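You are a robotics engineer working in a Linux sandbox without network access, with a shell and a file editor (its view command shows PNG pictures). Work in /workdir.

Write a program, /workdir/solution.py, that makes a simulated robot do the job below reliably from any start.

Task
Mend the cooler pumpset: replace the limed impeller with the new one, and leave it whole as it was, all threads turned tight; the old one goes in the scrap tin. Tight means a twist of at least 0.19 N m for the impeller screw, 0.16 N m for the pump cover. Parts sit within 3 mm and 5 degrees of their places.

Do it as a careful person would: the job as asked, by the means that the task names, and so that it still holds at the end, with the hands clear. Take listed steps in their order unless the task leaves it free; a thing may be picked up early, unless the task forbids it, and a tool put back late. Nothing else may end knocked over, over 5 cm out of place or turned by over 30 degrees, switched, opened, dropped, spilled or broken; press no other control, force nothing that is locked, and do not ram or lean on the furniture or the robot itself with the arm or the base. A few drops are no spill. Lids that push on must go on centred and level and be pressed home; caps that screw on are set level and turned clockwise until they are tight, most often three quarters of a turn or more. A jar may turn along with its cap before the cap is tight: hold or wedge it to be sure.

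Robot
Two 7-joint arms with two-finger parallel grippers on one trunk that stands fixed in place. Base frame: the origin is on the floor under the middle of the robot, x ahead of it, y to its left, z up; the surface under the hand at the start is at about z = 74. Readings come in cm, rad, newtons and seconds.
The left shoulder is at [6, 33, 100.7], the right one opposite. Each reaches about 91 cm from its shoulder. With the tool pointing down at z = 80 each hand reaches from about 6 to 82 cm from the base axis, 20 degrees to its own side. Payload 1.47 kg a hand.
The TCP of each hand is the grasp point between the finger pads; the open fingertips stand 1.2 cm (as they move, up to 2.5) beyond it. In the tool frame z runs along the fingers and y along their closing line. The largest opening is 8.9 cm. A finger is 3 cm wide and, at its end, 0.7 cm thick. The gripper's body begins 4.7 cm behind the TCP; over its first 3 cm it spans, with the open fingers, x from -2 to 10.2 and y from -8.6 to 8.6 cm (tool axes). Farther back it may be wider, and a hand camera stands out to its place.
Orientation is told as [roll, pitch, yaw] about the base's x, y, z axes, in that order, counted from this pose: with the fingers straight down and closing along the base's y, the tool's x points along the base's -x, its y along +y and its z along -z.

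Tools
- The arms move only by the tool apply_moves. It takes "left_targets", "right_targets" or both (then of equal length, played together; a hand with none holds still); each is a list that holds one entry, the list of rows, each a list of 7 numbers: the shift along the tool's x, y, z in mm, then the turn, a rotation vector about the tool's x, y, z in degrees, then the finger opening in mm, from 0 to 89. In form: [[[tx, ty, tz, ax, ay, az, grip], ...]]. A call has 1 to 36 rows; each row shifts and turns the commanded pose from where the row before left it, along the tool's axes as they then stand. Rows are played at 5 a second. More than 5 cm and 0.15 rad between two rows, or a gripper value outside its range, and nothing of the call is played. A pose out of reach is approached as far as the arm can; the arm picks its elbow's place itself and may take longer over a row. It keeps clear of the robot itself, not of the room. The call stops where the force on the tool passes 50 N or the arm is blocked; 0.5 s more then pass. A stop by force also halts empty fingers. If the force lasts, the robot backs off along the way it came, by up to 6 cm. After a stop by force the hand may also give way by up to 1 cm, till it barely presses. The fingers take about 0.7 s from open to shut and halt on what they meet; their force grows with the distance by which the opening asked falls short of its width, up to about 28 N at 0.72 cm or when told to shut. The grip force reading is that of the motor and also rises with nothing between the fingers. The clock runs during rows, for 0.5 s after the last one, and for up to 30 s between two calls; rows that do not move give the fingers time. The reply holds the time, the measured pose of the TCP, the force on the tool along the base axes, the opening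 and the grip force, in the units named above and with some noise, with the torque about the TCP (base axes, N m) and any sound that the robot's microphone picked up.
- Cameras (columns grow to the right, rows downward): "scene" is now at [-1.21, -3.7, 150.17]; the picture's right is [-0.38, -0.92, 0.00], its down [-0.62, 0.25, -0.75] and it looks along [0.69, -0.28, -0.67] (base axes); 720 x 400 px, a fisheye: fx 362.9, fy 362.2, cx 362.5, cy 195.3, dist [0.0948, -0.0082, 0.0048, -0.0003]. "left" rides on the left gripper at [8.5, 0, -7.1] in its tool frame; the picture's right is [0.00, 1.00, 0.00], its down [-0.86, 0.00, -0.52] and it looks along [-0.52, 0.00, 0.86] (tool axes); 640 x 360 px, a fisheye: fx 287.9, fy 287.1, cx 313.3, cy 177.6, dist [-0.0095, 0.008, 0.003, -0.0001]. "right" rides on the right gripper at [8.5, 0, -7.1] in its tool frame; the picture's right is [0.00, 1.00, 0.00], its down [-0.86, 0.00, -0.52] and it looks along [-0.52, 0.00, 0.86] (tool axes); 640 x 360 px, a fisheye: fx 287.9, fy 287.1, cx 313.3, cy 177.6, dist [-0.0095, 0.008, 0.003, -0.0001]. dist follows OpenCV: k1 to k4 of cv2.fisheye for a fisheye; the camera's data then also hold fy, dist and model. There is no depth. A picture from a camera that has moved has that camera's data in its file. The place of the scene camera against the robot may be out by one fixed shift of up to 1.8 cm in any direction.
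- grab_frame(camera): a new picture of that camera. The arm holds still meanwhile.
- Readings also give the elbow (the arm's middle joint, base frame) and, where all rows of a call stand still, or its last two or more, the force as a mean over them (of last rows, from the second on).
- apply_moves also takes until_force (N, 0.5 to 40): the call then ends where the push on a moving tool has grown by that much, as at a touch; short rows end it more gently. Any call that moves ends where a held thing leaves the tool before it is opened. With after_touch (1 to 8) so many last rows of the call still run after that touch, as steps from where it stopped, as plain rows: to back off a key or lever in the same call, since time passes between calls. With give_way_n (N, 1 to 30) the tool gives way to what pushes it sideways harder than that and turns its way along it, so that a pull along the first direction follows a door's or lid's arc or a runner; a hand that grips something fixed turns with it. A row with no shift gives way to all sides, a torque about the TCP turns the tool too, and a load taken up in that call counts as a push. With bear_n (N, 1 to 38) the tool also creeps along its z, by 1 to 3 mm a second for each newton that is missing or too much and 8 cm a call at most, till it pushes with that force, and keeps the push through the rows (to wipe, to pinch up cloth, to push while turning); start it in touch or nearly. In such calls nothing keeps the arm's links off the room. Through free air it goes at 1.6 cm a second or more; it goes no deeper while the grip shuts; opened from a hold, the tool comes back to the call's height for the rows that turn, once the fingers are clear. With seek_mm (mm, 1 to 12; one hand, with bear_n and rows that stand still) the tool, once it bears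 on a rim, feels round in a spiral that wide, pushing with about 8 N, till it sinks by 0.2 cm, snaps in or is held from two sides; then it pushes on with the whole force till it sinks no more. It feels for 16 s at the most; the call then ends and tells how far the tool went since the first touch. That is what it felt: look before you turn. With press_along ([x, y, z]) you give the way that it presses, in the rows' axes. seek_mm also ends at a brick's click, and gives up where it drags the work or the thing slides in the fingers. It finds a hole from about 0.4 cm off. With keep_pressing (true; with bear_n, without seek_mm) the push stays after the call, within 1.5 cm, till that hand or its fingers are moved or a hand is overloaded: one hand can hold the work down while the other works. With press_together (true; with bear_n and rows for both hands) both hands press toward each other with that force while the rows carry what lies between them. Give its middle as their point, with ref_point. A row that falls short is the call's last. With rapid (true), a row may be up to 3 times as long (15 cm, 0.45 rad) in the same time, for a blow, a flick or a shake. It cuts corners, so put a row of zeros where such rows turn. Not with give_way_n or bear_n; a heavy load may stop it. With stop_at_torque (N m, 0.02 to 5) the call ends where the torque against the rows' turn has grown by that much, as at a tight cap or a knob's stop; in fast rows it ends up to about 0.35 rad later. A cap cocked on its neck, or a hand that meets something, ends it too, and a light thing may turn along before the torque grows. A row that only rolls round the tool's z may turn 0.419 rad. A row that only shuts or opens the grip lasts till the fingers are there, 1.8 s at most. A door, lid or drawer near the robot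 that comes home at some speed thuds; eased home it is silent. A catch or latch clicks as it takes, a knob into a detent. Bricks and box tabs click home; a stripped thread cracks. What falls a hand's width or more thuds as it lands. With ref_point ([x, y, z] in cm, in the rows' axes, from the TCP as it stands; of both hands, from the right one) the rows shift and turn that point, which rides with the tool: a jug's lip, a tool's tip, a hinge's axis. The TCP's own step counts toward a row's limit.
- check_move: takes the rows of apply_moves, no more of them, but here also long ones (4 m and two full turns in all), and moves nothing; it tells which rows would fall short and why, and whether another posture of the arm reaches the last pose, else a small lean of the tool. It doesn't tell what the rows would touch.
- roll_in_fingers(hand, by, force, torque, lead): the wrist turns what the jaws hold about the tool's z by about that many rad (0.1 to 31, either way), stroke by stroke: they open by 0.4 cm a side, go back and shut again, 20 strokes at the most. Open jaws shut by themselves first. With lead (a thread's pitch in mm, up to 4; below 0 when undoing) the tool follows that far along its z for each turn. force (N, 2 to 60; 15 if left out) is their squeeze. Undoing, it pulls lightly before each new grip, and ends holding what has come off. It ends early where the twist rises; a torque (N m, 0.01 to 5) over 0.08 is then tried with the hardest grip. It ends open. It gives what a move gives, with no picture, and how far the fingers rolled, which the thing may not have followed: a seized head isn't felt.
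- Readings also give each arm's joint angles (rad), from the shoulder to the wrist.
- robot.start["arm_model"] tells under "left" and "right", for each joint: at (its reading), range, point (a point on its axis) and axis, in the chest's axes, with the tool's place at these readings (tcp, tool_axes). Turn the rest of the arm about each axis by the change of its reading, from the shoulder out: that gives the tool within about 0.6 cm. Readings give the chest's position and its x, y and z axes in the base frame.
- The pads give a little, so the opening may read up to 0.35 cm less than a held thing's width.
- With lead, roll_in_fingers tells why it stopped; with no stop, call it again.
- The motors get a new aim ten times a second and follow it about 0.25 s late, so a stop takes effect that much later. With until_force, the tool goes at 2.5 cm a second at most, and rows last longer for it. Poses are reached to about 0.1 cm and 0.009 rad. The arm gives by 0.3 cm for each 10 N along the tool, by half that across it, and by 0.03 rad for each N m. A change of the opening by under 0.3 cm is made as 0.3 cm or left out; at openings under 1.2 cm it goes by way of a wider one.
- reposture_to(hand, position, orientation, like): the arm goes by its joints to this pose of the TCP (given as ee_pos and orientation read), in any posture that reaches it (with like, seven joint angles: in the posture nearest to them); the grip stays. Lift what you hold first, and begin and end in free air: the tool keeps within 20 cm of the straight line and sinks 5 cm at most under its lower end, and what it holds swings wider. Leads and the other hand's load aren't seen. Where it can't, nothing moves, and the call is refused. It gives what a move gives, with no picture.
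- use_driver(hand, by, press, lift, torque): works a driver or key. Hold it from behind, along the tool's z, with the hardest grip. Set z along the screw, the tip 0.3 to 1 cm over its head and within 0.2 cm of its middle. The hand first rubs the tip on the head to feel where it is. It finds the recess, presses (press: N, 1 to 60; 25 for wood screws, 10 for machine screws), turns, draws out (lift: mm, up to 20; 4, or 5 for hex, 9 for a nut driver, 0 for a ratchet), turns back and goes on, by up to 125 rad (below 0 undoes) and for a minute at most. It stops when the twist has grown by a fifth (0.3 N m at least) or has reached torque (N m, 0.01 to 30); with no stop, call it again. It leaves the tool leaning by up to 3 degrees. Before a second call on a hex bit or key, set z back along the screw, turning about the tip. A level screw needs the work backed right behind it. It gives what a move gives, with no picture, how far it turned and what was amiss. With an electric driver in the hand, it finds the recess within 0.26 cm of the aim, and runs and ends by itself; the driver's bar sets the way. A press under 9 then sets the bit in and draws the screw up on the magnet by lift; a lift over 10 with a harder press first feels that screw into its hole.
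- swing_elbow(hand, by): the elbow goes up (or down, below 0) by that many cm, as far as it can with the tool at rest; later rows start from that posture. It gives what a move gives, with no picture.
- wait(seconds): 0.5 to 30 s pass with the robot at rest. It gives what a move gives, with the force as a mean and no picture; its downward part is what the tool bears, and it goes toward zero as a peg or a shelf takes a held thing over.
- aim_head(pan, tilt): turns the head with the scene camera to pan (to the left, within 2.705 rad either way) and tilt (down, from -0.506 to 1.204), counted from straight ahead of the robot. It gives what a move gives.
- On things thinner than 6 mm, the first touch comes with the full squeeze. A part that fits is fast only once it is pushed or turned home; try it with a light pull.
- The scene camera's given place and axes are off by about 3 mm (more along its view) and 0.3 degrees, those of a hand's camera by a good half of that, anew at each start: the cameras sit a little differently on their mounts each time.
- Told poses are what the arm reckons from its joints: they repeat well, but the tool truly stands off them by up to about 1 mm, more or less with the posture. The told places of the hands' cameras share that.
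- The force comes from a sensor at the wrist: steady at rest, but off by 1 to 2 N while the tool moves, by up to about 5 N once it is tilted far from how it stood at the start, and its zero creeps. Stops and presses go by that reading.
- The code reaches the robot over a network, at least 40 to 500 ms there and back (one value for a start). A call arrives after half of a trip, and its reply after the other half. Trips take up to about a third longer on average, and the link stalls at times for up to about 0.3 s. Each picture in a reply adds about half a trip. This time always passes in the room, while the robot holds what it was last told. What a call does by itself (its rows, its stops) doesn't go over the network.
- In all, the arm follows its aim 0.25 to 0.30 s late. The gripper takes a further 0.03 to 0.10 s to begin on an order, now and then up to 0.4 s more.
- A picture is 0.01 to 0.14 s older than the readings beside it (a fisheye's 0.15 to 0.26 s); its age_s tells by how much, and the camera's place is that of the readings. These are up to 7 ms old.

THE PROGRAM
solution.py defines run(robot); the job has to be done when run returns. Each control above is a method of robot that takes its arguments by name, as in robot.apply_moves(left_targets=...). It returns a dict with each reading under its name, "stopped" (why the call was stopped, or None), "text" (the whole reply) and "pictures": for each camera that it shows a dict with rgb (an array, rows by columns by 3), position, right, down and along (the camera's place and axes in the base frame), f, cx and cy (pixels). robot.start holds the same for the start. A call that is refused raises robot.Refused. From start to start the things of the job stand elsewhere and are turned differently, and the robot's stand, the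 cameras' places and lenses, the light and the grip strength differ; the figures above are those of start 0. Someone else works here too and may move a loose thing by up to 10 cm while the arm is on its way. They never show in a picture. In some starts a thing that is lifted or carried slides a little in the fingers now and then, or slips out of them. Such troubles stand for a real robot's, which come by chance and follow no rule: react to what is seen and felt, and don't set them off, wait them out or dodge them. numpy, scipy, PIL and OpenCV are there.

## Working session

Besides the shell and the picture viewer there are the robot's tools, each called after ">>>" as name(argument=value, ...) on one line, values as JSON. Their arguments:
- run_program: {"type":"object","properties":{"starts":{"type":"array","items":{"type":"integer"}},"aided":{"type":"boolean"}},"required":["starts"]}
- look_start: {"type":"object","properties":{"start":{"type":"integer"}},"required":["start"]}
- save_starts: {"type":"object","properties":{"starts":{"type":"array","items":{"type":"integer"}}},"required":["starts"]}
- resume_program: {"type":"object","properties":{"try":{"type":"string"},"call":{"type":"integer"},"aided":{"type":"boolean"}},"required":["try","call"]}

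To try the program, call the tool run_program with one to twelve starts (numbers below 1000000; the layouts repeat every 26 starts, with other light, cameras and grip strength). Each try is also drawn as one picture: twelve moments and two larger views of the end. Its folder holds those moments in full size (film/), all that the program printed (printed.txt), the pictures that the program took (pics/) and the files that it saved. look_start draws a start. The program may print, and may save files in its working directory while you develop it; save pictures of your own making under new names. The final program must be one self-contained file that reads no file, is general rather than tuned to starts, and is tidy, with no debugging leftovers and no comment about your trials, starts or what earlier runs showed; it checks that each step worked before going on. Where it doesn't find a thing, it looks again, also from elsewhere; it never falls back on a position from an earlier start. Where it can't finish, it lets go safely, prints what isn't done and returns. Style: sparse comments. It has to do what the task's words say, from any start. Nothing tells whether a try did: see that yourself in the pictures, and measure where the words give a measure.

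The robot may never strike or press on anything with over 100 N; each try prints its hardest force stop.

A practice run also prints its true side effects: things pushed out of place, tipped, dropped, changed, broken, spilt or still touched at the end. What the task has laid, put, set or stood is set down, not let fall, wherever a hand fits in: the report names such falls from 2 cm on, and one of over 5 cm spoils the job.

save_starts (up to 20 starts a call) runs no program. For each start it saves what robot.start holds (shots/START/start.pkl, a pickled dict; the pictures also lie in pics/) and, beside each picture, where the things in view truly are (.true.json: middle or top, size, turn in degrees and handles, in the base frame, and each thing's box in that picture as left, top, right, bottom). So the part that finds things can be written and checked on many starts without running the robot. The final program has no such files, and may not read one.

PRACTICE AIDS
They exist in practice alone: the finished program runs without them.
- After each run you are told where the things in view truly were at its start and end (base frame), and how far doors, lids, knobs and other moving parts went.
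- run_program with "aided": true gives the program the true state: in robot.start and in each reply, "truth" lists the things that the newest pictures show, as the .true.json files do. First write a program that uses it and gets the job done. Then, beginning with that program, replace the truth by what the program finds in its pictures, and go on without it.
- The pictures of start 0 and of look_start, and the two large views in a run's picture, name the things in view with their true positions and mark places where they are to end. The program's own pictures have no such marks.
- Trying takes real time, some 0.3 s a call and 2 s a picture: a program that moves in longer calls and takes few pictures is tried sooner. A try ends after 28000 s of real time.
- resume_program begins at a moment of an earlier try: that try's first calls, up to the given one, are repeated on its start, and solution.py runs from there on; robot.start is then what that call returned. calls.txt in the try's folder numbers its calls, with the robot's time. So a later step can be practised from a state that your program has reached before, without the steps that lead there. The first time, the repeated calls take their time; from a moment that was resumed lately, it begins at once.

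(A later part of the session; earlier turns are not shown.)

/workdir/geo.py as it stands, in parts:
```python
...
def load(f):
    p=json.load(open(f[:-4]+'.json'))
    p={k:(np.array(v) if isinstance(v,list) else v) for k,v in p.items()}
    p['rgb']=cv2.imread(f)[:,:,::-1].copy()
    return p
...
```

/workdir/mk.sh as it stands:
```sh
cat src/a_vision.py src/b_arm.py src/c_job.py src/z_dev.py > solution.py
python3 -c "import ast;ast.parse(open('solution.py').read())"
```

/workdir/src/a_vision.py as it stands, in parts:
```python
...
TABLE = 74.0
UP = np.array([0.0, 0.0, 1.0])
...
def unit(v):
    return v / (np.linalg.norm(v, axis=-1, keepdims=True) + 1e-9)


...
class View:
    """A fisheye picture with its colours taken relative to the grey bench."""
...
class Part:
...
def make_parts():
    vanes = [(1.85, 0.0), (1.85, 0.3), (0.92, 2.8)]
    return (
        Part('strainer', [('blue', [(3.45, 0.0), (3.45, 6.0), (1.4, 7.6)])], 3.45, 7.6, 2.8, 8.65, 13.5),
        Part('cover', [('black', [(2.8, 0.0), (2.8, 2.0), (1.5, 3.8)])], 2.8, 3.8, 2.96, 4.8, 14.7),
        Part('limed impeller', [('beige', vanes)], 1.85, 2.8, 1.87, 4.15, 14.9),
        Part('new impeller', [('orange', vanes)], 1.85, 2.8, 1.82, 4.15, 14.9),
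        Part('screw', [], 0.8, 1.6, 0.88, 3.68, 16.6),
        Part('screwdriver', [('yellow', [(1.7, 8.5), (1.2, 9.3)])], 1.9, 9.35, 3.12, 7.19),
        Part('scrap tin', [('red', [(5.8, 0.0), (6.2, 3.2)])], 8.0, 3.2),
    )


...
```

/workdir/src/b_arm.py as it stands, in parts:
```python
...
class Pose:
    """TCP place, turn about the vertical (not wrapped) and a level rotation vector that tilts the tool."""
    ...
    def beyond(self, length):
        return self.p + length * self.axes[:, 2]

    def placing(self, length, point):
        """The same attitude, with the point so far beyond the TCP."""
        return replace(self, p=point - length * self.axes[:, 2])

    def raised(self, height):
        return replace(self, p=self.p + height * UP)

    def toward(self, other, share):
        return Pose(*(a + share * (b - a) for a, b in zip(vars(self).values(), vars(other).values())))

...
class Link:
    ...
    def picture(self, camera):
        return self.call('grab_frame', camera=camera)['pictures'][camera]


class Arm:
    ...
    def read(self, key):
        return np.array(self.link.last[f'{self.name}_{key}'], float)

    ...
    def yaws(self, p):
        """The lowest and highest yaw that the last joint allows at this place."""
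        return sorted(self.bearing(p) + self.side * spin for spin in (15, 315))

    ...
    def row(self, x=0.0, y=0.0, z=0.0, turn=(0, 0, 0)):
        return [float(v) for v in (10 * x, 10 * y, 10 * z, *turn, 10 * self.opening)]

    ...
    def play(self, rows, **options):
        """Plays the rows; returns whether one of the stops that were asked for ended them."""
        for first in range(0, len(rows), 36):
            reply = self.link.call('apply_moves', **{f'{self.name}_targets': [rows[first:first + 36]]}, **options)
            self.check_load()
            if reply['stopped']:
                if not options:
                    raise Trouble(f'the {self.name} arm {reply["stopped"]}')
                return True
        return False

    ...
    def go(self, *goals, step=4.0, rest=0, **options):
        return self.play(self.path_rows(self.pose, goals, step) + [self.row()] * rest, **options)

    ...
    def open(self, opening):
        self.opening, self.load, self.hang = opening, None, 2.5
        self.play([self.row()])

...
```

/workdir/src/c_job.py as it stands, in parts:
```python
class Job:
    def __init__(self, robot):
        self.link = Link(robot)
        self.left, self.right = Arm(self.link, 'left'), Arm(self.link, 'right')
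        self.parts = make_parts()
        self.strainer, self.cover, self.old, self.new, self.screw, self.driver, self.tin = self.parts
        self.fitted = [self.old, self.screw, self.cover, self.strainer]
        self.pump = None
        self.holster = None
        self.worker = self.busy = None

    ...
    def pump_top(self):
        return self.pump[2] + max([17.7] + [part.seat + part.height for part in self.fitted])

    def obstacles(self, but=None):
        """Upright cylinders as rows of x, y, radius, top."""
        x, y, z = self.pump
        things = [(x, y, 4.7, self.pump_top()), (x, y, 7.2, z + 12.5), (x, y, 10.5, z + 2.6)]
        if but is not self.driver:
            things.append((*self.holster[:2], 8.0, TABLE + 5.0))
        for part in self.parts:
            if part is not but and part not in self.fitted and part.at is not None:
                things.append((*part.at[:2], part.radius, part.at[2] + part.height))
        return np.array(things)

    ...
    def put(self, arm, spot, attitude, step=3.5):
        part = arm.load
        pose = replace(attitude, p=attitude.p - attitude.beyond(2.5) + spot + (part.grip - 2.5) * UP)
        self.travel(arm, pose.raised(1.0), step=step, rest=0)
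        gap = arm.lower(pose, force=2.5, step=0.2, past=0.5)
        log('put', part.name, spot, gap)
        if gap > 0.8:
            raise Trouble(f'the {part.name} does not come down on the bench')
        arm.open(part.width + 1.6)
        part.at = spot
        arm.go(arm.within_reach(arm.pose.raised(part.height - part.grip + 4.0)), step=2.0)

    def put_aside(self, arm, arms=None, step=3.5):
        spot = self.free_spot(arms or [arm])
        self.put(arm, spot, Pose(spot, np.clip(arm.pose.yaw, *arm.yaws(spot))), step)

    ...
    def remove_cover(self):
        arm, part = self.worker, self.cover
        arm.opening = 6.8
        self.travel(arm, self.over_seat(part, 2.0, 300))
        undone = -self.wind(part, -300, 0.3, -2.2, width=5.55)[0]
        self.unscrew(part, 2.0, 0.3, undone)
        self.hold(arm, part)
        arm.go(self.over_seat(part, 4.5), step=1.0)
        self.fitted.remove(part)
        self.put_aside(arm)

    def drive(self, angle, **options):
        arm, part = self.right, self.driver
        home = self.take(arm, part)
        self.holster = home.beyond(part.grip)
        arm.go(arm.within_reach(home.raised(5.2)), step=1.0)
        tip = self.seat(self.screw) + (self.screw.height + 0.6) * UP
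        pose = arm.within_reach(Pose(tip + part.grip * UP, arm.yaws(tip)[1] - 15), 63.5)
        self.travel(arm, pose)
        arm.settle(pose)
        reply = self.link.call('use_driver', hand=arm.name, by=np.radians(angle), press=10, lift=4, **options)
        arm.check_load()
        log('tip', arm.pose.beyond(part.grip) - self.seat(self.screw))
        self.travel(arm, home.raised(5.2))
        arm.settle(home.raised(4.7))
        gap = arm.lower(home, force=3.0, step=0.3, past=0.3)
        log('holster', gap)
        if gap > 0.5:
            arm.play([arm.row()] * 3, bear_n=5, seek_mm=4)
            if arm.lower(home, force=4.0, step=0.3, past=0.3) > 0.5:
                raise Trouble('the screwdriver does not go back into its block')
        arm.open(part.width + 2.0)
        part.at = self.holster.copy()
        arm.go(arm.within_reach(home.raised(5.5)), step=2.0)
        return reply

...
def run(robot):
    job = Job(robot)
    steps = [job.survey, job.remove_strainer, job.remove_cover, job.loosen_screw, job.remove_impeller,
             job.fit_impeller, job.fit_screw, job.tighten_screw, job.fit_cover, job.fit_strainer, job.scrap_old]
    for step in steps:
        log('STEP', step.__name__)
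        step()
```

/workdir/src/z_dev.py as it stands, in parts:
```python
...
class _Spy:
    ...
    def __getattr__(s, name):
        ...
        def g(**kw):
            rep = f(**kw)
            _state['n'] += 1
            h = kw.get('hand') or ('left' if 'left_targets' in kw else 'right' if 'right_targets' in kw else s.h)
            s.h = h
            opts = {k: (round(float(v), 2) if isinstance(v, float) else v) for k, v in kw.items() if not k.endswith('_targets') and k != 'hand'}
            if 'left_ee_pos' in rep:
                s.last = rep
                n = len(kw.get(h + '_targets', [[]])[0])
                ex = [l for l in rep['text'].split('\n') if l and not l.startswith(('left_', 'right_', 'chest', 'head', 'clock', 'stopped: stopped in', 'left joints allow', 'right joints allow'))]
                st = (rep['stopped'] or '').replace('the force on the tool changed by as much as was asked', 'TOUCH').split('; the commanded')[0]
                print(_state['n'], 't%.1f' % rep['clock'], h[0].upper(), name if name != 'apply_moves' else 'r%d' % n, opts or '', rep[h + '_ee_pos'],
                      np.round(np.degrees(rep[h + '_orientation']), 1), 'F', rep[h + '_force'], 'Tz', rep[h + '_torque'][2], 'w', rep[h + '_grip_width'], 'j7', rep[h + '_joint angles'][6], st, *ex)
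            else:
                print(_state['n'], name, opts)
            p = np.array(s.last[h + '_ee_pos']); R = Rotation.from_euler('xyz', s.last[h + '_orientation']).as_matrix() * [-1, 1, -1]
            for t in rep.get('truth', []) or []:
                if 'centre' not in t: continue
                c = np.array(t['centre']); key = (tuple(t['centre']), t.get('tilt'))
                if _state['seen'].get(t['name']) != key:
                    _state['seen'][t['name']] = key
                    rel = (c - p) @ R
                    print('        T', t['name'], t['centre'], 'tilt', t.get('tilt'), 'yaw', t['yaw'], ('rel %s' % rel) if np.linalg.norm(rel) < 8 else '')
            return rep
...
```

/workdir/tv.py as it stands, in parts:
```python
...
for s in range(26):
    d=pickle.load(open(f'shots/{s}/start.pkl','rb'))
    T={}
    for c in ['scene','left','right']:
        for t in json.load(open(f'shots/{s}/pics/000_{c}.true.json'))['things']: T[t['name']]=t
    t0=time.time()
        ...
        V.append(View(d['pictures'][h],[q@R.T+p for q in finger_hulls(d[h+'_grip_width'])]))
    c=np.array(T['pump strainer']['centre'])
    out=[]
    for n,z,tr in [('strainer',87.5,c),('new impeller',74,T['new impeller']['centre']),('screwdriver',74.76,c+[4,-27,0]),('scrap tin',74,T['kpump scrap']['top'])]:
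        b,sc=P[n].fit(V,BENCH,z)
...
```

```bash
cd /workdir && cat > mock.py <<'EOF'
import pickle,json,sys,io,contextlib
src=''.join(open('src/'+f).read() for f in ['a_vision.py','b_arm.py','c_job.py'])
exec(src)
VERB=len(sys.argv)>1
def log(*a):
    if VERB: print('  >>',*a)
np.set_printoptions(precision=2,suppress=True)
class Refused(Exception): pass
class Mock:
    Refused=Refused
    def __init__(s,d):
        s.d=d; s.t=0; s.p={};s.R={};s.yaw={};s.w={}; s.worst=0; s.j7=0; s.n=0; s.pics=0
        for h in('left','right'):
            s.p[h]=np.array(d[h+'_ee_pos']); s.R[h]=Rotation.from_euler('xyz',d[h+'_orientation']).as_matrix()*[-1,1,-1]; s.yaw[h]=0; s.w[h]=8.88
        s.start=s.rep(); s.start['pictures']=d['pictures']; s.want=0
    def j(s,h):
        sd=1 if h=='left' else -1
        az=np.degrees(np.arctan2(s.p[h][1]-33*sd,s.p[h][0]-6))
        return np.radians(sd*(s.yaw[h]-az))-2.9
    def rep(s):
        r={'stopped':None,'text':'','clock':s.t}
        for h in('left','right'):
            r[h+'_ee_pos']=list(s.p[h]); r[h+'_orientation']=list(Rotation.from_matrix(s.R[h]*[-1,1,-1]).as_euler('xyz')); r[h+'_grip_width']=s.w[h]
            r[h+'_joint angles']=[0]*6+[s.j(h)]; r[h+'_torque']=[0,0,0.4]; r[h+'_force']=[0,0,0]
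        return r
    def apply_moves(s,**kw):
        s.n+=1
        for h in('left','right'):
            if h+'_targets' not in kw: continue
            rows=kw[h+'_targets'][0]; assert 1<=len(rows)<=36
            for r in rows:
                a=np.radians(r[3:6]); lim=0.419 if np.hypot(*a[:2])<1e-6 else 0.15
                assert np.linalg.norm(r[:3])<=50 and np.linalg.norm(a)<=lim and 0<=r[6]<=89,r
                s.p[h]=s.p[h]+s.R[h]@np.array(r[:3])/10; s.R[h]=s.R[h]@Rotation.from_rotvec(a).as_matrix()
                y=np.degrees(np.arctan2(-s.R[h][0,1],s.R[h][1,1])); s.yaw[h]=y+360*round((s.yaw[h]-y)/360)
                s.w[h]=r[6]/10 if r[6]>0 else s.want
                arm=getattr(JOB,h); z=s.R[h][:,2]; b=arm.shoulder-(s.p[h]-24.7*z)
                s.worst=max(s.worst,np.linalg.norm(b-7.6*unit(b-z*(b@z)))); s.j7=max(s.j7,abs(s.j(h)))
            if VERB: print(h[0],len(rows),s.p[h],round(s.yaw[h]),'tilt %.1f'%np.degrees(np.arccos(-s.R[h][2,2].clip(-1,1))),round(s.w[h],2),{k:v for k,v in kw.items() if 'targets' not in k})
        s.t+=0.2*len(rows)+0.8
        r=s.rep()
        return r
    def aim_head(s,**k): return s.rep()
    def grab_frame(s,camera): s.pics+=1; return {'pictures':s.d['pictures']}
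    def use_driver(s,**k): s.t+=25; return dict(s.rep(),turned=k['by'],stopped='the twist has grown' if k['by']>0 else None)
def shut_on(self,w):
    M.want=w; self.opening=0.; self.play([self.row()]); return True
Arm.shut_on=shut_on
View.__init__=lambda *a:None
def fit(self,views,area,z):
    if self.at is not None: return self.at.copy(),0.9
    return np.array([*TR[self.name][:2],z]),0.9
Part.fit=fit
ji=Job.__init__
def init(self,r):
    global JOB; JOB=self; ji(self,r)
Job.__init__=init
for s in ([int(sys.argv[1])] if VERB else range(26)):
    d=pickle.load(open(f'shots/{s}/start.pkl','rb'))
    T={}
    for c in ['scene','left','right']:
        for t in json.load(open(f'shots/{s}/pics/000_{c}.true.json'))['things']: T[t['name']]=t
    c=np.array(T['pump strainer']['centre'])
    TR={'strainer':c,'new impeller':T['new impeller']['centre'],'screwdriver':c+[4,-27,0],'scrap tin':T['kpump scrap']['top']}
    M=Mock(d)
    try: run(M); e=''
    except Trouble as t: e=t
    print(s,'t %.0f calls %d pics %d stretch %.2f j7 %.2f'%(M.t,M.n,M.pics,M.worst,M.j7),e)
EOF
python3 mock.py; python3 mock.py 8 | head -220
```

```text
0 t 563 calls 233 pics 13 stretch 64.37 j7 2.66 
1 t 562 calls 233 pics 13 stretch 64.38 j7 2.69 
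2 t 562 calls 233 pics 13 stretch 64.44 j7 2.90 
3 t 558 calls 233 pics 13 stretch 64.37 j7 2.68 
4 t 589 calls 244 pics 14 stretch 64.37 j7 3.32 
5 t 559 calls 233 pics 13 stretch 64.37 j7 2.66 
6 t 564 calls 233 pics 13 stretch 64.38 j7 2.68 
7 t 580 calls 241 pics 14 stretch 64.38 j7 2.68 
8 t 579 calls 241 pics 14 stretch 64.37 j7 2.68 
9 t 561 calls 233 pics 13 stretch 64.44 j7 2.90 
10 t 570 calls 236 pics 13 stretch 64.37 j7 2.66 
11 t 564 calls 233 pics 13 stretch 64.38 j7 2.67 
12 t 578 calls 241 pics 14 stretch 64.37 j7 2.68 
13 t 581 calls 241 pics 14 stretch 64.38 j7 2.68 
14 t 562 calls 233 pics 13 stretch 64.37 j7 2.66 
15 t 563 calls 233 pics 13 stretch 64.38 j7 2.66 
16 t 569 calls 236 pics 13 stretch 64.37 j7 2.66 
17 t 574 calls 241 pics 14 stretch 64.40 j7 2.90 
18 t 561 calls 233 pics 13 stretch 64.44 j7 2.90 
19 t 237 calls 98 pics 5 stretch 61.30 j7 2.66 there is no room to grip the new impeller
20 t 575 calls 241 pics 14 stretch 64.44 j7 2.66 
21 t 580 calls 241 pics 14 stretch 64.38 j7 2.68 
22 t 563 calls 233 pics 13 stretch 64.37 j7 2.68 
23 t 581 calls 241 pics 14 stretch 64.38 j7 2.68 
24 t 556 calls 233 pics 13 stretch 64.44 j7 2.66 
25 t 561 calls 233 pics 13 stretch 64.38 j7 2.90 
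  >> STEP survey
l 7 [ 36.  36. 111.] 20 tilt 17.0 8.88 {}
r 7 [ 36. -36. 111.] -20 tilt 17.0 8.88 {}
  >> survey strainer [65.  -5.  87.5] 0.9
  >> survey screwdriver [ 69.   -32.    74.76] 0.9
  >> survey new impeller [ 76.9 -12.1  74. ] 0.9
  >> survey scrap tin [73.  18.1 74. ] 0.9
  >> STEP remove_strainer
r 12 [65.   -5.   99.65] -80 tilt 0.0 5.4 {}
  >> sight strainer [65.  -5.  87.5] 0.9
r 1 [65.   -5.   98.44] -80 tilt 0.0 5.4 {}
r 1 [65.   -5.   98.44] -80 tilt 0.0 0 {}
r 15 [65.   -5.   96.74] -80 tilt 0.0 0 {'until_force': 2.0}
r 1 [65.   -5.   98.74] -80 tilt 0.0 0 {}
  >> top strainer -0.7999999999999972
r 1 [65.   -5.   98.74] -80 tilt 0.0 4.8 {}
r 7 [65.   -5.   95.35] -80 tilt 0.0 4.8 {'until_force': 5.0}
r 1 [65.   -5.   95.35] -80 tilt 0.0 2.8 {}
r 6 [65.   -5.   95.35] 10 tilt 0.0 4.2 {}
r 2 [65.   -5.   95.35] 10 tilt 0.0 4.2 {}
r 1 [65.   -5.   95.35] 10 tilt 0.0 2.8 {}
  >> pump [65.  -5.  73.2]
r 11 [65.   -5.   98.65] 10 tilt 0.0 2.8 {}
r 16 [46.    4.   83.65] 10 tilt 0.0 2.8 {}
r 8 [46.    4.   82.15] 10 tilt 0.0 2.8 {'until_force': 2.5}
  >> put strainer [46.  4. 74.] -0.5
r 1 [46.    4.   82.15] 10 tilt 0.0 4.4 {}
r 2 [46.   4.  85.1] 10 tilt 0.0 4.4 {}
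  >> STEP remove_cover
r 25 [65.  -5.  94.7] -290 tilt 0.0 6.8 {}
r 3 [65.  -5.  94.7] -290 tilt 0.0 6.55 {}
r 3 [65.  -5.  90.5] -290 tilt 0.0 6.55 {}
r 1 [65.  -5.  90.5] -290 tilt 0.0 5.55 {}
r 13 [65.   -5.   90.75] 10 tilt 0.0 5.55 {}
r 15 [65.   -5.   90.75] -290 tilt 0.0 3.96 {}
r 2 [65.   -5.   92.95] -290 tilt 0.0 3.96 {}
r 1 [65.   -5.   92.95] -290 tilt 0.0 2.96 {}
r 13 [65.  -5.  93.2] 10 tilt 0.0 2.96 {}
r 15 [65.  -5.  93.2] -290 tilt 0.0 3.96 {}
r 1 [65.  -5.  93.2] -290 tilt 0.0 3.96 {}
r 1 [65.  -5.  93.2] -290 tilt 0.0 2.96 {}
r 13 [65.   -5.   93.45] 10 tilt 0.0 2.96 {}
r 5 [65.   -5.   93.85] 10 tilt 0.0 2.96 {'until_force': 3.5}
r 4 [65.  -5.  97.2] 10 tilt 0.0 2.96 {}
r 16 [ 46.  -14.   79.8] 10 tilt 0.0 2.96 {}
r 8 [ 46.  -14.   78.3] 10 tilt 0.0 2.96 {'until_force': 2.5}
  >> put cover [ 46. -14.  74.] -0.5
r 1 [ 46.  -14.   78.3] 10 tilt 0.0 4.56 {}
r 2 [ 46.  -14.   81.3] 10 tilt 0.0 4.56 {}
  >> STEP loosen_screw
  >> plan screwdriver 1.1842378929335004e-17 Pose(p=array([ 69.  , -32.  ,  81.95]), yaw=np.float64(-104.09061955080085), tilt=array([ 0., -0.,  0.]))
r 15 [ 69.   -32.    87.95] -104 tilt 0.0 5.32 {}
  >> sight screwdriver [ 69.   -32.    74.76] 0.9
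r 2 [ 69.   -32.    84.45] -104 tilt 0.0 5.32 {}
r 6 [ 69.   -32.    81.95] -104 tilt 0.0 5.32 {'until_force': 5.0}
r 1 [ 69.   -32.    81.95] -104 tilt 0.0 3.12 {}
r 6 [ 69.   -32.    81.95] -14 tilt 0.0 4.52 {}
r 2 [ 69.   -32.    81.95] -14 tilt 0.0 4.52 {}
r 1 [ 69.   -32.    81.95] -14 tilt 0.0 3.12 {}
r 6 [ 69.   -32.    87.15] -14 tilt 0.0 3.12 {}
r 15 [65.   -5.   99.19] -5 tilt 0.0 3.12 {}
  >> tip [0.  0.  2.2]
r 15 [ 69.   -32.    87.15] -14 tilt 0.0 3.12 {}
r 2 [ 69.   -32.    86.65] -14 tilt 0.0 3.12 {}
r 17 [ 69.   -32.    81.65] -14 tilt 0.0 3.12 {'until_force': 3.0}
  >> holster -0.29999999999999716
r 1 [ 69.   -32.    81.65] -14 tilt 0.0 5.12 {}
r 3 [ 69.   -32.    87.45] -14 tilt 0.0 5.12 {}
  >> STEP remove_impeller
r 22 [65.   -5.   95.28] -290 tilt 0.0 2.0 {}
r 1 [65.   -5.   94.74] -290 tilt 0.0 2.0 {}
r 1 [65.   -5.   94.74] -290 tilt 0.0 3.12 {}
r 15 [65.   -5.   93.04] -290 tilt 0.0 3.12 {'until_force': 2.0}
r 1 [65.   -5.   95.04] -290 tilt 0.0 3.12 {}
  >> top screw -0.7999999999999972
r 1 [65.   -5.   95.04] -290 tilt 0.0 2.0 {}
r 3 [65.   -5.   95.04] -290 tilt 0.0 1.88 {}
r 2 [65.  -5.  93.5] -290 tilt 0.0 1.88 {}
r 1 [65.  -5.  93.5] -290 tilt 0.0 0.88 {}
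r 13 [65.   -5.   93.57] 10 tilt 0.0 0.88 {}
r 15 [65.   -5.   93.57] -290 tilt 0.0 1.88 {}
r 1 [65.   -5.   93.57] -290 tilt 0.0 1.88 {}
r 1 [65.   -5.   93.57] -290 tilt 0.0 0.88 {}
r 13 [65.   -5.   93.64] 10 tilt 0.0 0.88 {}
r 15 [65.   -5.   93.64] -290 tilt 0.0 1.88 {}
r 1 [65.   -5.   93.64] -290 tilt 0.0 1.88 {}
r 1 [65.   -5.   93.64] -290 tilt 0.0 0.88 {}
r 13 [65.  -5.  93.7] 10 tilt 0.0 0.88 {}
r 15 [65.  -5.  93.7] -290 tilt 0.0 1.88 {}
r 1 [65.  -5.  93.7] -290 tilt 0.0 1.88 {}
r 1 [65.  -5.  93.7] -290 tilt 0.0 0.88 {}
r 13 [65.   -5.   93.77] 10 tilt 0.0 0.88 {}
r 15 [65.   -5.   93.77] -290 tilt 0.0 1.88 {}
r 1 [65.   -5.   93.77] -290 tilt 0.0 1.88 {}
r 1 [65.   -5.   93.77] -290 tilt 0.0 0.88 {}
r 13 [65.   -5.   93.84] 10 tilt 0.0 0.88 {}
r 15 [65.   -5.   93.84] -290 tilt 0.0 1.88 {}
r 1 [65.   -5.   93.84] -290 tilt 0.0 1.88 {}
r 1 [65.   -5.   93.84] -290 tilt 0.0 0.88 {}
r 13 [65.  -5.  93.9] 10 tilt 0.0 0.88 {}
r 15 [65.  -5.  93.9] -290 tilt 0.0 1.88 {}
r 1 [65.  -5.  93.9] -290 tilt 0.0 1.88 {}
r 1 [65.  -5.  93.9] -290 tilt 0.0 0.88 {}
r 13 [65.   -5.   93.97] 10 tilt 0.0 0.88 {}
r 15 [65.   -5.   93.97] -290 tilt 0.0 1.88 {}
r 1 [65.   -5.   93.97] -290 tilt 0.0 1.88 {}
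r 1 [65.   -5.   93.97] -290 tilt 0.0 0.88 {}
r 13 [65.   -5.   94.04] 10 tilt 0.0 0.88 {}
r 5 [65.   -5.   94.44] 10 tilt 0.0 0.88 {'until_force': 3.5}
r 7 [65.   -5.   93.88] 10 tilt 0.0 0.88 {'until_force': 2.0}
r 1 [65.   -5.   93.88] 10 tilt 0.0 3.0 {}
r 4 [65.   -5.   92.25] 10 tilt 0.0 3.0 {'until_force': 4.0}
r 1 [65.   -5.   92.25] 10 tilt 0.0 1.87 {}
r 14 [65.   -5.   95.55] 10 tilt 0.0 1.87 {'until_force': 10}
r 28 [34.   -2.   79.15] 10 tilt 0.0 1.87 {}
r 8 [34.   -2.   77.65] 10 tilt 0.0 1.87 {'until_force': 2.5}
  >> put limed impeller [34. -2. 74.] -0.5
r 1 [34.   -2.   77.65] 10 tilt 0.0 3.47 {}
r 2 [34.  -2.  80.3] 10 tilt 0.0 3.47 {}
  >> STEP fit_impeller
  >> plan new impeller 2.7028635611431207 Pose(p=array([ 76.59, -11.93,  78.13]), yaw=np.float64(-208.57546453853308), tilt=array([-3.83, -7.03,  0.  ]))
r 30 [ 76.59 -11.93  84.13] -209 tilt 8.0 4.02 {}
  >> sight new impeller [ 76.9 -12.1  74. ] 0.9
r 2 [ 76.59 -11.93  80.63] -209 tilt 8.0 4.02 {}
r 6 [ 76.59 -11.93  78.13] -209 tilt 8.0 4.02 {'until_force': 5.0}
r 1 [ 76.59 -11.93  78.13] -209 tilt 8.0 1.82 {}
r 22 [ 49.69 -27.83  79.13] -209 tilt 8.0 1.82 {}
r 8 [ 49.69 -27.83  77.63] -209 tilt 8.0 1.82 {'until_force': 2.5}
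  >> put new impeller [ 50. -28.  74.] -0.5
r 1 [ 49.69 -27.83  77.63] -209 tilt 8.0 3.42 {}
r 2 [ 49.69 -27.83  80.28] -209 tilt 8.0 3.42 {}
  >> plan new impeller 2.6645352591003756e-17 Pose(p=array([ 50.  , -28.  ,  78.15]), yaw=np.float64(-98.51692630710278), tilt=array([ 0., -0.,  0.]))
r 11 [ 50.   -28.    84.15] -99 tilt 0.0 4.02 {}
  >> sight new impeller [ 50. -28.  74.] 0.9
r 2 [ 50.   -28.    80.65] -99 tilt 0.0 4.02 {}
r 6 [ 50.   -28.    78.15] -99 tilt 0.0 4.02 {'until_force': 5.0}
r 1 [ 50.   -28.    78.15] -99 tilt 0.0 1.82 {}
r 6 [ 50.   -28.    78.15] -9 tilt 0.0 3.22 {}
r 2 [ 50.   -28.    78.15] -9 tilt 0.0 3.22 {}
r 1 [ 50.   -28.    78.15] -9 tilt 0.0 1.82 {}
r 16 [65.   -5.   96.15] 10 tilt 0.0 1.82 {}
r 2 [65.   -5.   95.35] 10 tilt 0.0 1.82 {}
r 14 [65.   -5.   91.95] 10 tilt 0.0 1.82 {'until_force': 2.5}
  >> insert new impeller -0.29999999999999716
r 1 [65.   -5.   91.95] 10 tilt 0.0 3.0 {}
  >> STEP fit_screw
r 16 [34.   -2.   84.15] -57 tilt 0.0 2.2 {}
  >> sight limed impeller [34. -2. 74.] 0.9
r 2 [34.   -2.   80.88] -57 tilt 0.0 2.2 {}
r 6 [34.   -2.   79.38] -57 tilt 0.0 2.2 {'until_force': 3.0}
r 1 [34.   -2.   79.38] -57 tilt 0.0 0.88 {}
r 6 [34.   -2.   79.38] 33 tilt 0.0 2.28 {}
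r 2 [34.   -2.   79.38] 33 tilt 0.0 2.28 {}
r 1 [34.   -2.   79.38] 33 tilt 0.0 0.88 {}
r 4 [34.   -2.   81.18] 33 tilt 0.0 0.88 {}
r 16 [65.   -5.   95.68] 10 tilt 0.0 0.88 {}
r 2 [65.   -5.   94.88] 10 tilt 0.0 0.88 {}
r 16 [65.   -5.   93.68] 10 tilt 0.0 0.88 {'until_force': 2.5}
  >> insert screw -0.29999999999999716
r 13 [65.   -5.   93.61] -290 tilt 0.0 0.88 {'stop_at_torque': 0.08}
r 15 [65.   -5.   93.61] 10 tilt 0.0 1.88 {}
r 1 [65.   -5.   93.91] 10 tilt 0.0 1.88 {}
r 1 [65.   -5.   93.91] 10 tilt 0.0 0.88 {}
r 13 [65.   -5.   93.85] -290 tilt 0.0 0.88 {'stop_at_torque': 0.08}
r 15 [65.   -5.   93.85] 10 tilt 0.0 1.88 {}
r 1 [65.   -5.   93.85] 10 tilt 0.0 1.88 {}
r 1 [65.   -5.   93.85] 10 tilt 0.0 0.88 {}
r 13 [65.   -5.   93.78] -290 tilt 0.0 0.88 {'stop_at_torque': 0.08}
r 15 [65.   -5.   93.78] 10 tilt 0.0 1.88 {}
r 1 [65.   -5.   93.78] 10 tilt 0.0 1.88 {}
r 1 [65.   -5.   93.78] 10 tilt 0.0 0.88 {}
r 13 [65.   -5.   93.71] -290 tilt 0.0 0.88 {'stop_at_torque': 0.08}
r 15 [65.   -5.   93.71] 10 tilt 0.0 1.88 {}
r 1 [65.   -5.   93.71] 10 tilt 0.0 1.88 {}
r 1 [65.   -5.   93.71] 10 tilt 0.0 0.88 {}
r 13 [65.   -5.   93.65] -290 tilt 0.0 0.88 {'stop_at_torque': 0.08}
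r 15 [65.   -5.   93.65] 10 tilt 0.0 1.88 {}
r 1 [65.   -5.   93.65] 10 tilt 0.0 1.88 {}
r 1 [65.   -5.   93.65] 10 tilt 0.0 0.88 {}
r 13 [65.   -5.   93.58] -290 tilt 0.0 0.88 {'stop_at_torque': 0.08}
r 15 [65.   -5.   93.58] 10 tilt 0.0 1.88 {}
r 1 [65.   -5.   93.58] 10 tilt 0.0 1.88 {}
r 1 [65.   -5.   93.58] 10 tilt 0.0 0.88 {}
r 13 [65.   -5.   93.51] -290 tilt 0.0 0.88 {'stop_at_torque': 0.08}
r 15 [65.   -5.   93.51] 10 tilt 0.0 1.88 {}
r 1 [65.   -5.   93.51] 10 tilt 0.0 1.88 {}
r 1 [65.   -5.   93.51] 10 tilt 0.0 0.88 {}
r 13 [65.   -5.   93.45] -290 tilt 0.0 0.88 {'stop_at_torque': 0.08}
r 1 [65.   -5.   93.45] -290 tilt 0.0 2.0 {}
r 1 [65.   -5.   94.74] -290 tilt 0.0 2.0 {}
r 1 [65.   -5.   94.74] -290 tilt 0.0 0.88 {}
r 15 [65.   -5.   93.04] -290 tilt 0.0 0.88 {'until_force': 2.0}
r 1 [65.   -5.   95.04] -290 tilt 0.0 0.88 {}
  >> top screw -0.7999999999999972
  >> STEP tighten_screw
  >> plan screwdriver 0.0 Pose(p=array([ 69.  , -32.  ,  81.95]), yaw=np.float64(-104.09061955275013), tilt=array([ 0., -0.,  0.]))
r 19 [ 69.   -32.    87.95] -104 tilt 0.0 5.32 {}
  >> sight screwdriver [ 69.   -32.    74.76] 0.9
r 2 [ 69.   -32.    84.45] -104 tilt 0.0 5.32 {}
r 6 [ 69.   -32.    81.95] -104 tilt 0.0 5.32 {'until_force': 5.0}
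r 1 [ 69.   -32.    81.95] -104 tilt 0.0 3.12 {}
r 6 [ 69.   -32.    81.95] -14 tilt 0.0 4.52 {}
r 2 [ 69.   -32.    81.95] -14 tilt 0.0 4.52 {}
r 1 [ 69.   -32.    81.95] -14 tilt 0.0 3.12 {}
r 6 [ 69.   -32.    87.15] -14 tilt 0.0 3.12 {}
r 15 [65.   -5.   99.19] -5 tilt 0.0 3.12 {}
  >> tip [ 0.  -0.   2.2]
r 15 [ 69.   -32.    87.15] -14 tilt 0.0 3.12 {}
r 2 [ 69.   -32.    86.65] -14 tilt 0.0 3.12 {}
r 17 [ 69.   -32.    81.65] -14 tilt 0.0 3.12 {'until_force': 3.0}
  >> holster -0.2999999999997556
r 1 [ 69.   -32.    81.65] -14 tilt 0.0 5.12 {}
r 3 [ 69.   -32.    87.45] -14 tilt 0.0 5.12 {}
  >> STEP fit_cover
  >> plan cover 0.0 Pose(p=array([ 46. , -14. ,  78.8]), yaw=np.float64(-79.59228189105153), tilt=array([0., 0., 0.]))
r 14 [ 46.  -14.   84.8] -80 tilt 0.0 5.16 {}
  >> sight cover [ 46. -14.  74.] 0.9
r 2 [ 46.  -14.   81.3] -80 tilt 0.0 5.16 {}
r 6 [ 46.  -14.   78.8] -80 tilt 0.0 5.16 {'until_force': 5.0}
r 1 [ 46.  -14.   78.8] -80 tilt 0.0 2.96 {}
```

```bash
cd /workdir && python3 - <<'EOF'
s=open('src/b_arm.py').read()
s=s.replace('''    def toward(self''','''    def at_yaw(self, yaw):
        """The pose turned about the vertical, tilt and all."""
        return Pose(self.p, yaw, Rotation.from_euler('z', yaw - self.yaw, degrees=True).apply(self.tilt))

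    def toward(self''')
open('src/b_arm.py','w').write(s)
s=open('src/c_job.py').read()
s=s.replace('''        x, y, z = self.pump
        things = [(x, y, 4.7, self.pump_top()), (x, y, 7.2, z + 12.5), (x, y, 10.5, z + 2.6)]
        if but is not self.driver:
            things.append((*self.holster[:2], 8.0, TABLE + 5.0))
''','''        pump, block = self.pump[:2], self.holster[:2]
        spout = unit(block - pump)
        things = [(*pump, 4.7, self.pump_top()), (*pump + 5 * spout, 2.8, TABLE + 12.5)]
        things += [(*pump + along * spout, 7.3, TABLE + 2.3) for along in (-3, 3)]
        if but is not self.driver:
            things += [(*block + along * spout, 3.2, TABLE + 5.0) for along in (0, -3, -6)]
''')
s=s.replace('''        part = arm.load
        pose = replace(attitude, p=attitude.p - attitude.beyond(2.5) + spot + (part.grip - 2.5) * UP)
''','''        part = arm.load
        pose = attitude.at_yaw(np.clip(attitude.yaw, *arm.yaws(spot))).placing(2.5, spot + (part.grip - 2.5) * UP)
''')
s=s.replace("self.put(arm, spot, Pose(spot, np.clip(arm.pose.yaw, *arm.yaws(spot))), step)","self.put(arm, spot, Pose(spot, arm.pose.yaw), step)")
s=s.replace('''width=5.55)[0]
''','''width=5.55)[0]
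        arm.open(6.8)
        arm.go(arm.pose.raised(2.2), step=1.5)
''')
open('src/c_job.py','w').write(s)
EOF
python3 mock.py; python3 -c "
import pickle
for s in range(26):
    d=pickle.load(open(f'/workdir/shots/{s}/start.pkl','rb')); print(s,d['left_joint angles'],d['right_joint angles'])
"; sh mk.sh
```

```text
0 t 558 calls 235 pics 13 stretch 64.37 j7 2.90 
1 t 564 calls 235 pics 13 stretch 64.38 j7 2.69 
2 t 564 calls 235 pics 13 stretch 64.44 j7 2.66 
3 t 562 calls 235 pics 13 stretch 64.37 j7 2.68 
4 t 575 calls 238 pics 13 stretch 64.37 j7 3.32 
5 t 563 calls 235 pics 13 stretch 64.37 j7 2.68 
6 t 565 calls 235 pics 13 stretch 64.38 j7 2.69 
7 t 579 calls 243 pics 14 stretch 64.38 j7 2.90 
8 t 581 calls 243 pics 14 stretch 64.38 j7 2.68 
9 t 564 calls 235 pics 13 stretch 64.44 j7 2.67 
10 t 571 calls 238 pics 13 stretch 64.37 j7 2.66 
11 t 564 calls 235 pics 13 stretch 64.38 j7 2.67 
12 t 581 calls 243 pics 14 stretch 64.37 j7 2.68 
13 t 578 calls 243 pics 14 stretch 64.39 j7 2.90 
14 t 562 calls 235 pics 13 stretch 64.37 j7 2.68 
15 t 563 calls 235 pics 13 stretch 64.38 j7 2.66 
16 t 571 calls 238 pics 13 stretch 64.37 j7 2.66 
17 t 559 calls 235 pics 13 stretch 64.40 j7 2.66 
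18 t 562 calls 235 pics 13 stretch 64.44 j7 2.67 
19 t 576 calls 243 pics 14 stretch 64.49 j7 2.66 
20 t 558 calls 235 pics 13 stretch 64.44 j7 2.67 
21 t 579 calls 243 pics 14 stretch 64.38 j7 2.90 
22 t 567 calls 235 pics 13 stretch 64.37 j7 2.68 
23 t 580 calls 243 pics 14 stretch 64.38 j7 2.90 
24 t 558 calls 235 pics 13 stretch 64.44 j7 2.66 
25 t 561 calls 235 pics 13 stretch 64.38 j7 2.67 
0 [0.93, -0.34, -0.278, 1.759, -0.093, 1.71, -2.485] [1.08, -0.531, -0.407, 2.033, -0.202, 1.602, -2.424]
1 [0.78, -0.274, -0.134, 1.787, -0.037, 1.628, -2.494] [1.229, -0.48, -0.48, 1.77, -0.222, 1.805, -2.395]
2 [1.086, -0.48, -0.401, 1.939, -0.183, 1.648, -2.428] [1.002, -0.407, -0.339, 1.922, -0.131, 1.604, -2.454]
3 [1.227, -0.461, -0.504, 2.028, -0.216, 1.522, -2.37] [1.23, -0.452, -0.482, 1.728, -0.209, 1.815, -2.403]
4 [1.449, -0.876, -0.733, 2.08, -0.552, 1.758, -2.327] [-1.052, -0.232, 0.403, 1.696, 0.093, 1.66, 2.492]
5 [1.091, -0.363, -0.394, 1.785, -0.138, 1.693, -2.436] [1.215, -0.511, -0.48, 1.904, -0.229, 1.696, -2.382]
6 [0.922, -0.281, -0.246, 1.841, -0.068, 1.573, -2.457] [1.236, -0.431, -0.483, 1.691, -0.208, 1.833, -2.407]
7 [0.731, -0.201, -0.065, 1.71, -0.014, 1.634, -2.477] [1.004, -0.457, -0.351, 2.044, -0.152, 1.532, -2.449]
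8 [1.318, -0.515, -0.541, 1.873, -0.258, 1.716, -2.342] [1.136, -0.377, -0.428, 1.667, -0.157, 1.819, -2.445]
9 [1.306, -0.485, -0.525, 1.761, -0.243, 1.805, -2.368] [1.21, -0.494, -0.48, 1.934, -0.223, 1.649, -2.384]
10 [1.182, -0.609, -0.449, 1.913, -0.257, 1.784, -2.393] [0.759, -0.206, -0.093, 1.705, -0.019, 1.642, -2.475]
11 [1.18, -0.377, -0.456, 1.768, -0.164, 1.712, -2.41] [1.199, -0.627, -0.473, 2.014, -0.274, 1.698, -2.372]
12 [0.934, -0.3, -0.26, 1.862, -0.077, 1.569, -2.457] [1.222, -0.518, -0.476, 1.834, -0.234, 1.77, -2.388]
13 [0.92, -0.29, -0.262, 1.682, -0.075, 1.74, -2.485] [1.208, -0.6, -0.466, 1.904, -0.262, 1.777, -2.381]
14 [1.079, -0.367, -0.387, 1.705, -0.14, 1.775, -2.452] [1.232, -0.41, -0.487, 1.721, -0.192, 1.782, -2.403]
15 [0.604, -0.173, 0.07, 1.747, 0.012, 1.566, -2.468] [1.211, -0.548, -0.476, 1.925, -0.244, 1.709, -2.381]
16 [1.339, -0.717, -0.714, 2.047, -0.447, 1.665, -2.428] [1.045, -0.316, -0.358, 1.695, -0.112, 1.742, -2.459]
17 [0.618, -0.173, 0.031, 1.613, 0.005, 1.702, -2.492] [1.187, -0.613, -0.482, 2.096, -0.269, 1.6, -2.368]
18 [0.798, -0.469, -0.211, 2.051, -0.096, 1.553, -2.529] [1.004, -0.38, -0.335, 1.812, -0.124, 1.693, -2.468]
19 [0.867, -0.276, -0.202, 1.824, -0.056, 1.588, -2.471] [1.079, -0.463, -0.4, 2.011, -0.175, 1.562, -2.423]
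20 [1.154, -0.614, -0.459, 2.087, -0.258, 1.616, -2.384] [0.93, -0.316, -0.264, 1.845, -0.082, 1.606, -2.466]
21 [0.948, -0.326, -0.278, 1.93, -0.089, 1.525, -2.454] [1.218, -0.457, -0.482, 1.852, -0.208, 1.696, -2.389]
22 [0.99, -0.279, -0.316, 1.63, -0.087, 1.777, -2.475] [0.976, -0.342, -0.304, 1.897, -0.101, 1.573, -2.452]
23 [0.862, -0.232, -0.204, 1.618, -0.047, 1.751, -2.487] [1.215, -0.565, -0.457, 1.772, -0.251, 1.878, -2.398]
24 [0.81, -0.344, -0.19, 1.78, -0.065, 1.7, -2.522] [0.976, -0.346, -0.304, 1.861, -0.101, 1.611, -2.457]
25 [0.688, -0.271, -0.052, 1.881, -0.014, 1.531, -2.501] [1.066, -0.401, -0.379, 1.847, -0.147, 1.669, -2.442]
```

>>> run_program(starts=[1,4], aided=true)

```text
start 1: the program ran to its end; ended at 116 s after 66 calls; force stops 0; side effects: none; picture: runs/017_start1/film.png
truly, at the start (base frame, cm): new impeller middle [47.8, -23.1, 75.4], turned 95.0 degrees; pump cover middle [65.0, -10.0, 90.6], turned -90.0 degrees; pump strainer middle [65.0, -10.0, 91.3], turned -90.0 degrees; kpump scrap top [60.7, 18.5, 74.4], turned -53.0 degrees
truly, at the end (base frame, cm): new impeller middle [47.8, -23.1, 75.4], turned 95.0 degrees; impeller screw middle [65.0, -10.0, 91.4], turned -90.0 degrees; pump cover middle [46.0, 4.1, 75.9], turned 89.0 degrees; pump strainer middle [46.0, -9.8, 77.8], turned -90.0 degrees; limed impeller middle [65.0, -10.0, 90.3], turned -90.0 degrees; kpump scrap top [60.7, 18.5, 74.4], turned -53.0 degrees; stubby screwdriver middle [69.0, -36.6, 79.5], turned 91.0 degrees; oil can middle [101.0, -52.0, 83.3], turned 70.0 degrees
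, 78.77] [-0.5  0.   5.9] F [-0.1, 0.2, 0.3] Tz 0.0 w 2.96 j7 -2.295 stopped in row 8 (right hand): TOUCH stopped in row 8 (right hand): the force on the tool changed by as much as was asked; the commanded pose now lies on the row's line, as far along as the tool got
        T pump cover [46.0, 4.1, 75.9] tilt 0 yaw 89.0 rel [0.02 0.13 2.87]
   >> put cover [46.  4. 74.] -0.03
53 t99.1 R r1  [46.02, 4.0, 78.77] [-0.5  0.   5.9] F [-0.4, 0.2, -0.2] Tz 0.0 w 4.56 j7 -2.295 
54 t100.2 R r2  [46.02, 4.01, 81.79] [-0.4  0.   5.9] F [-0.3, 0.2, 0.1] Tz 0.0 w 4.56 j7 -2.314 
   >> STEP loosen_screw
   >> plan screwdriver 0.0 Pose(p=array([ 68.29, -37.13,  81.95]), yaw=np.float64(-108.79327774979095), tilt=array([ 0., -0.,  0.]))
55 t105.6 R r23  [68.37, -37.06, 87.8] [  -0.1    0.  -108.8] F [-0.4, 0.2, 0.0] Tz 0.01 w 5.26 j7 -1.307 
        T oil can [101.0, -52.0, 83.3] tilt 0 yaw 70.0 
56 grab_frame {'camera': 'right'}
   >> sight screwdriver [ 68.78 -36.93  74.76] 0.96
57 t107.2 R r2  [68.82, -36.92, 84.52] [   0.     0.  -108.7] F [-0.4, -0.4, -0.2] Tz 0.0 w 5.26 j7 -1.304 
58 t109.1 R r6 {'until_force': 5.0} [68.79, -36.97, 81.94] [   0.     0.  -108.8] F [-0.7, 0.1, -0.4] Tz 0.01 w 5.26 j7 -1.318 
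59 t110.2 R r2  [68.78, -36.96, 81.92] [   0.     0.  -108.7] F [-0.2, -0.2, 0.0] Tz 0.0 w 5.26 j7 -1.318 
60 t111.4 R r2  [68.79, -36.82, 81.92] [   0.     0.  -108.7] F [-0.5, 0.1, -0.2] Tz 0.0 w 5.26 j7 -1.316 
61 t112.5 R r2  [68.8, -36.92, 82.05] [   0.     0.  -108.7] F [-0.1, 0.3, 0.2] Tz 0.0 w 5.26 j7 -1.318 
62 t113.7 R r1  [68.8, -36.92, 82.06] [   0.     0.  -108.7] F [-0.6, 0.4, 0.2] Tz 0.0 w 3.59 j7 -1.318 
        T stubby screwdriver [68.9, -36.6, 79.5] tilt 83 yaw 78.0 rel [ 0.34 -0.01  2.56]
63 t114.9 R r1  [68.8, -36.92, 82.06] [   0.     0.  -108.7] F [-0.8, 0.4, 0.1] Tz 0.0 w 5.07 j7 -1.318 
        T stubby screwdriver [69.0, -36.6, 79.5] tilt 83 yaw 91.0 rel [0.37 0.09 2.56]
Traceback (most recent call last):
  File "solution.py", line 828, in run
    _run(_Spy(robot))
    ~~~~^^^^^^^^^^^^^
  File "solution.py", line 783, in run
    step()
    ~~~~^^
  File "solution.py", line 674, in loosen_screw
    self.drive(-140)
    ~~~~~~~~~~^^^^^^
  File "solution.py", line 650, in drive
    home = self.take(arm, part)
  File "solution.py", line 523, in take
    pose = self.centre(arm, part, pose)
  File "solution.py", line 495, in centre
    raise Trouble(f'the fingers missed the {part.name}')
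<run_path>.Trouble: the fingers missed the screwdriver

start 4: the program ran to its end; ended at 100 s after 49 calls; force stops 0; side effects: kpump cover is still touched; picture: runs/017_start4/film.png
truly, at the start (base frame, cm): new impeller middle [51.9, 1.9, 75.4], turned 11.0 degrees; pump cover middle [65.0, 5.0, 90.6], turned -90.0 degrees; pump strainer middle [65.0, 5.0, 91.3], turned -90.0 degrees; kpump scrap top [67.1, 35.5, 74.4], turned -121.0 degrees
truly, at the end (base frame, cm): new impeller middle [51.9, 1.9, 75.4], turned 11.0 degrees; pump cover middle [52.9, -8.6, 81.9], turned 74.0 degrees; pump strainer middle [47.9, 16.1, 77.8], turned -90.0 degrees; limed impeller middle [65.0, 5.0, 90.3], turned -90.0 degrees; kpump scrap top [67.1, 35.5, 74.4], turned -121.0 degrees; stubby screwdriver middle [69.0, -21.6, 79.5], turned 90.0 degrees
-0.2] Tz 0.01 w 2.93 j7 2.691 
        T pump cover [65.0, 4.9, 91.7] tilt 0 yaw 90.0 rel [-0.07 -0.    3.  ]
41 t78.6 L r4  [65.1, 5.03, 98.07] [ -0.1   0.  -69.9] F [0.1, -0.4, 0.1] Tz 0.01 w 2.93 j7 2.707 
        T pump cover [65.1, 5.0, 95.1] tilt 0 yaw 91.0 rel [-0.03 -0.    2.97]
42 t80.4 L r16  [57.99, -2.81, 98.24] [  0.   -0.1 -79.5] F [0.1, -0.2, 0.0] Tz 0.02 w 2.93 j7 2.84  left hand out of reach, approached as far as the arm can: row 6 (row 6: joint 1 at its end (1 is at the shoulder); short by 2.5 cm and 0.035 rad)
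        T pump cover [58.0, -2.9, 95.2] tilt 0 yaw 81.0 rel [-0.08 -0.01  3.04]
43 t88.3 L r36 {'until_force': 2.5} [55.63, -5.68, 92.06] [ -0.1  -0.4 -83.1] F [0.4, -0.1, 0.0] Tz 0.01 w 2.93 j7 2.887 
        T pump cover [55.6, -5.7, 89.1] tilt 0 yaw 78.0 rel [ 0.   -0.03  2.96]
44 t96.1 L r36 {'until_force': 2.5} [53.27, -8.21, 86.14] [ -0.1  -0.4 -86.5] F [0.0, -0.4, 0.0] Tz 0.01 w 2.93 j7 2.922  left hand out of reach, approached as far as the arm can: row 36 (row 36: joint 1 at its end (1 is at the shoulder); short by 0.4 cm and 0.0 rad)
        T pump cover [53.2, -8.3, 83.2] tilt 0 yaw 74.0 rel [-0.06 -0.07  2.94]
45 t97.9 L r36 {'until_force': 2.5} [53.09, -8.46, 85.37] [ -0.1  -0.3 -86.5] F [-0.2, -0.4, 0.2] Tz 0.01 w 2.93 j7 2.939  left hand out of reach, approached as far as the arm can: row 6 (row 6: joint 1 at its end (1 is at the shoulder); short by 0.4 cm and 0.0 rad)
        T pump cover [53.1, -8.5, 82.4] tilt 0 yaw 74.0 rel [-0.03  0.01  2.97]
46 t99.4 L r9 {'until_force': 2.5} [52.99, -8.58, 84.86] [ -0.1  -0.4 -86.5] F [-0.2, -0.4, 0.0] Tz 0.01 w 2.93 j7 2.937  left hand out of reach, approached as far as the arm can: row 4 (row 4: joint 1 at its end (1 is at the shoulder); short by 0.3 cm and 0.0 rad)
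        T pump cover [52.9, -8.6, 81.9] tilt 0 yaw 74.0 rel [ 0.01 -0.09  2.96]
   >> put cover [ 50. -12.  74.] 6.06
Traceback (most recent call last):
  File "solution.py", line 828, in run
    _run(_Spy(robot))
    ~~~~^^^^^^^^^^^^^
  File "solution.py", line 783, in run
    step()
    ~~~~^^
  File "solution.py", line 646, in remove_cover
    self.put_aside(arm)
    ~~~~~~~~~~~~~~^^^^^
  File "solution.py", line 546, in put_aside
    self.put(arm, spot, Pose(spot, arm.pose.yaw), step)
    ~~~~~~~~^^^^^^^^^^^^^^^^^^^^^^^^^^^^^^^^^^^^^^^^^^^
  File "solution.py", line 539, in put
    raise Trouble(f'the {part.name} does not come down on the bench')
<run_path>.Trouble: the cover does not come down on the bench
```

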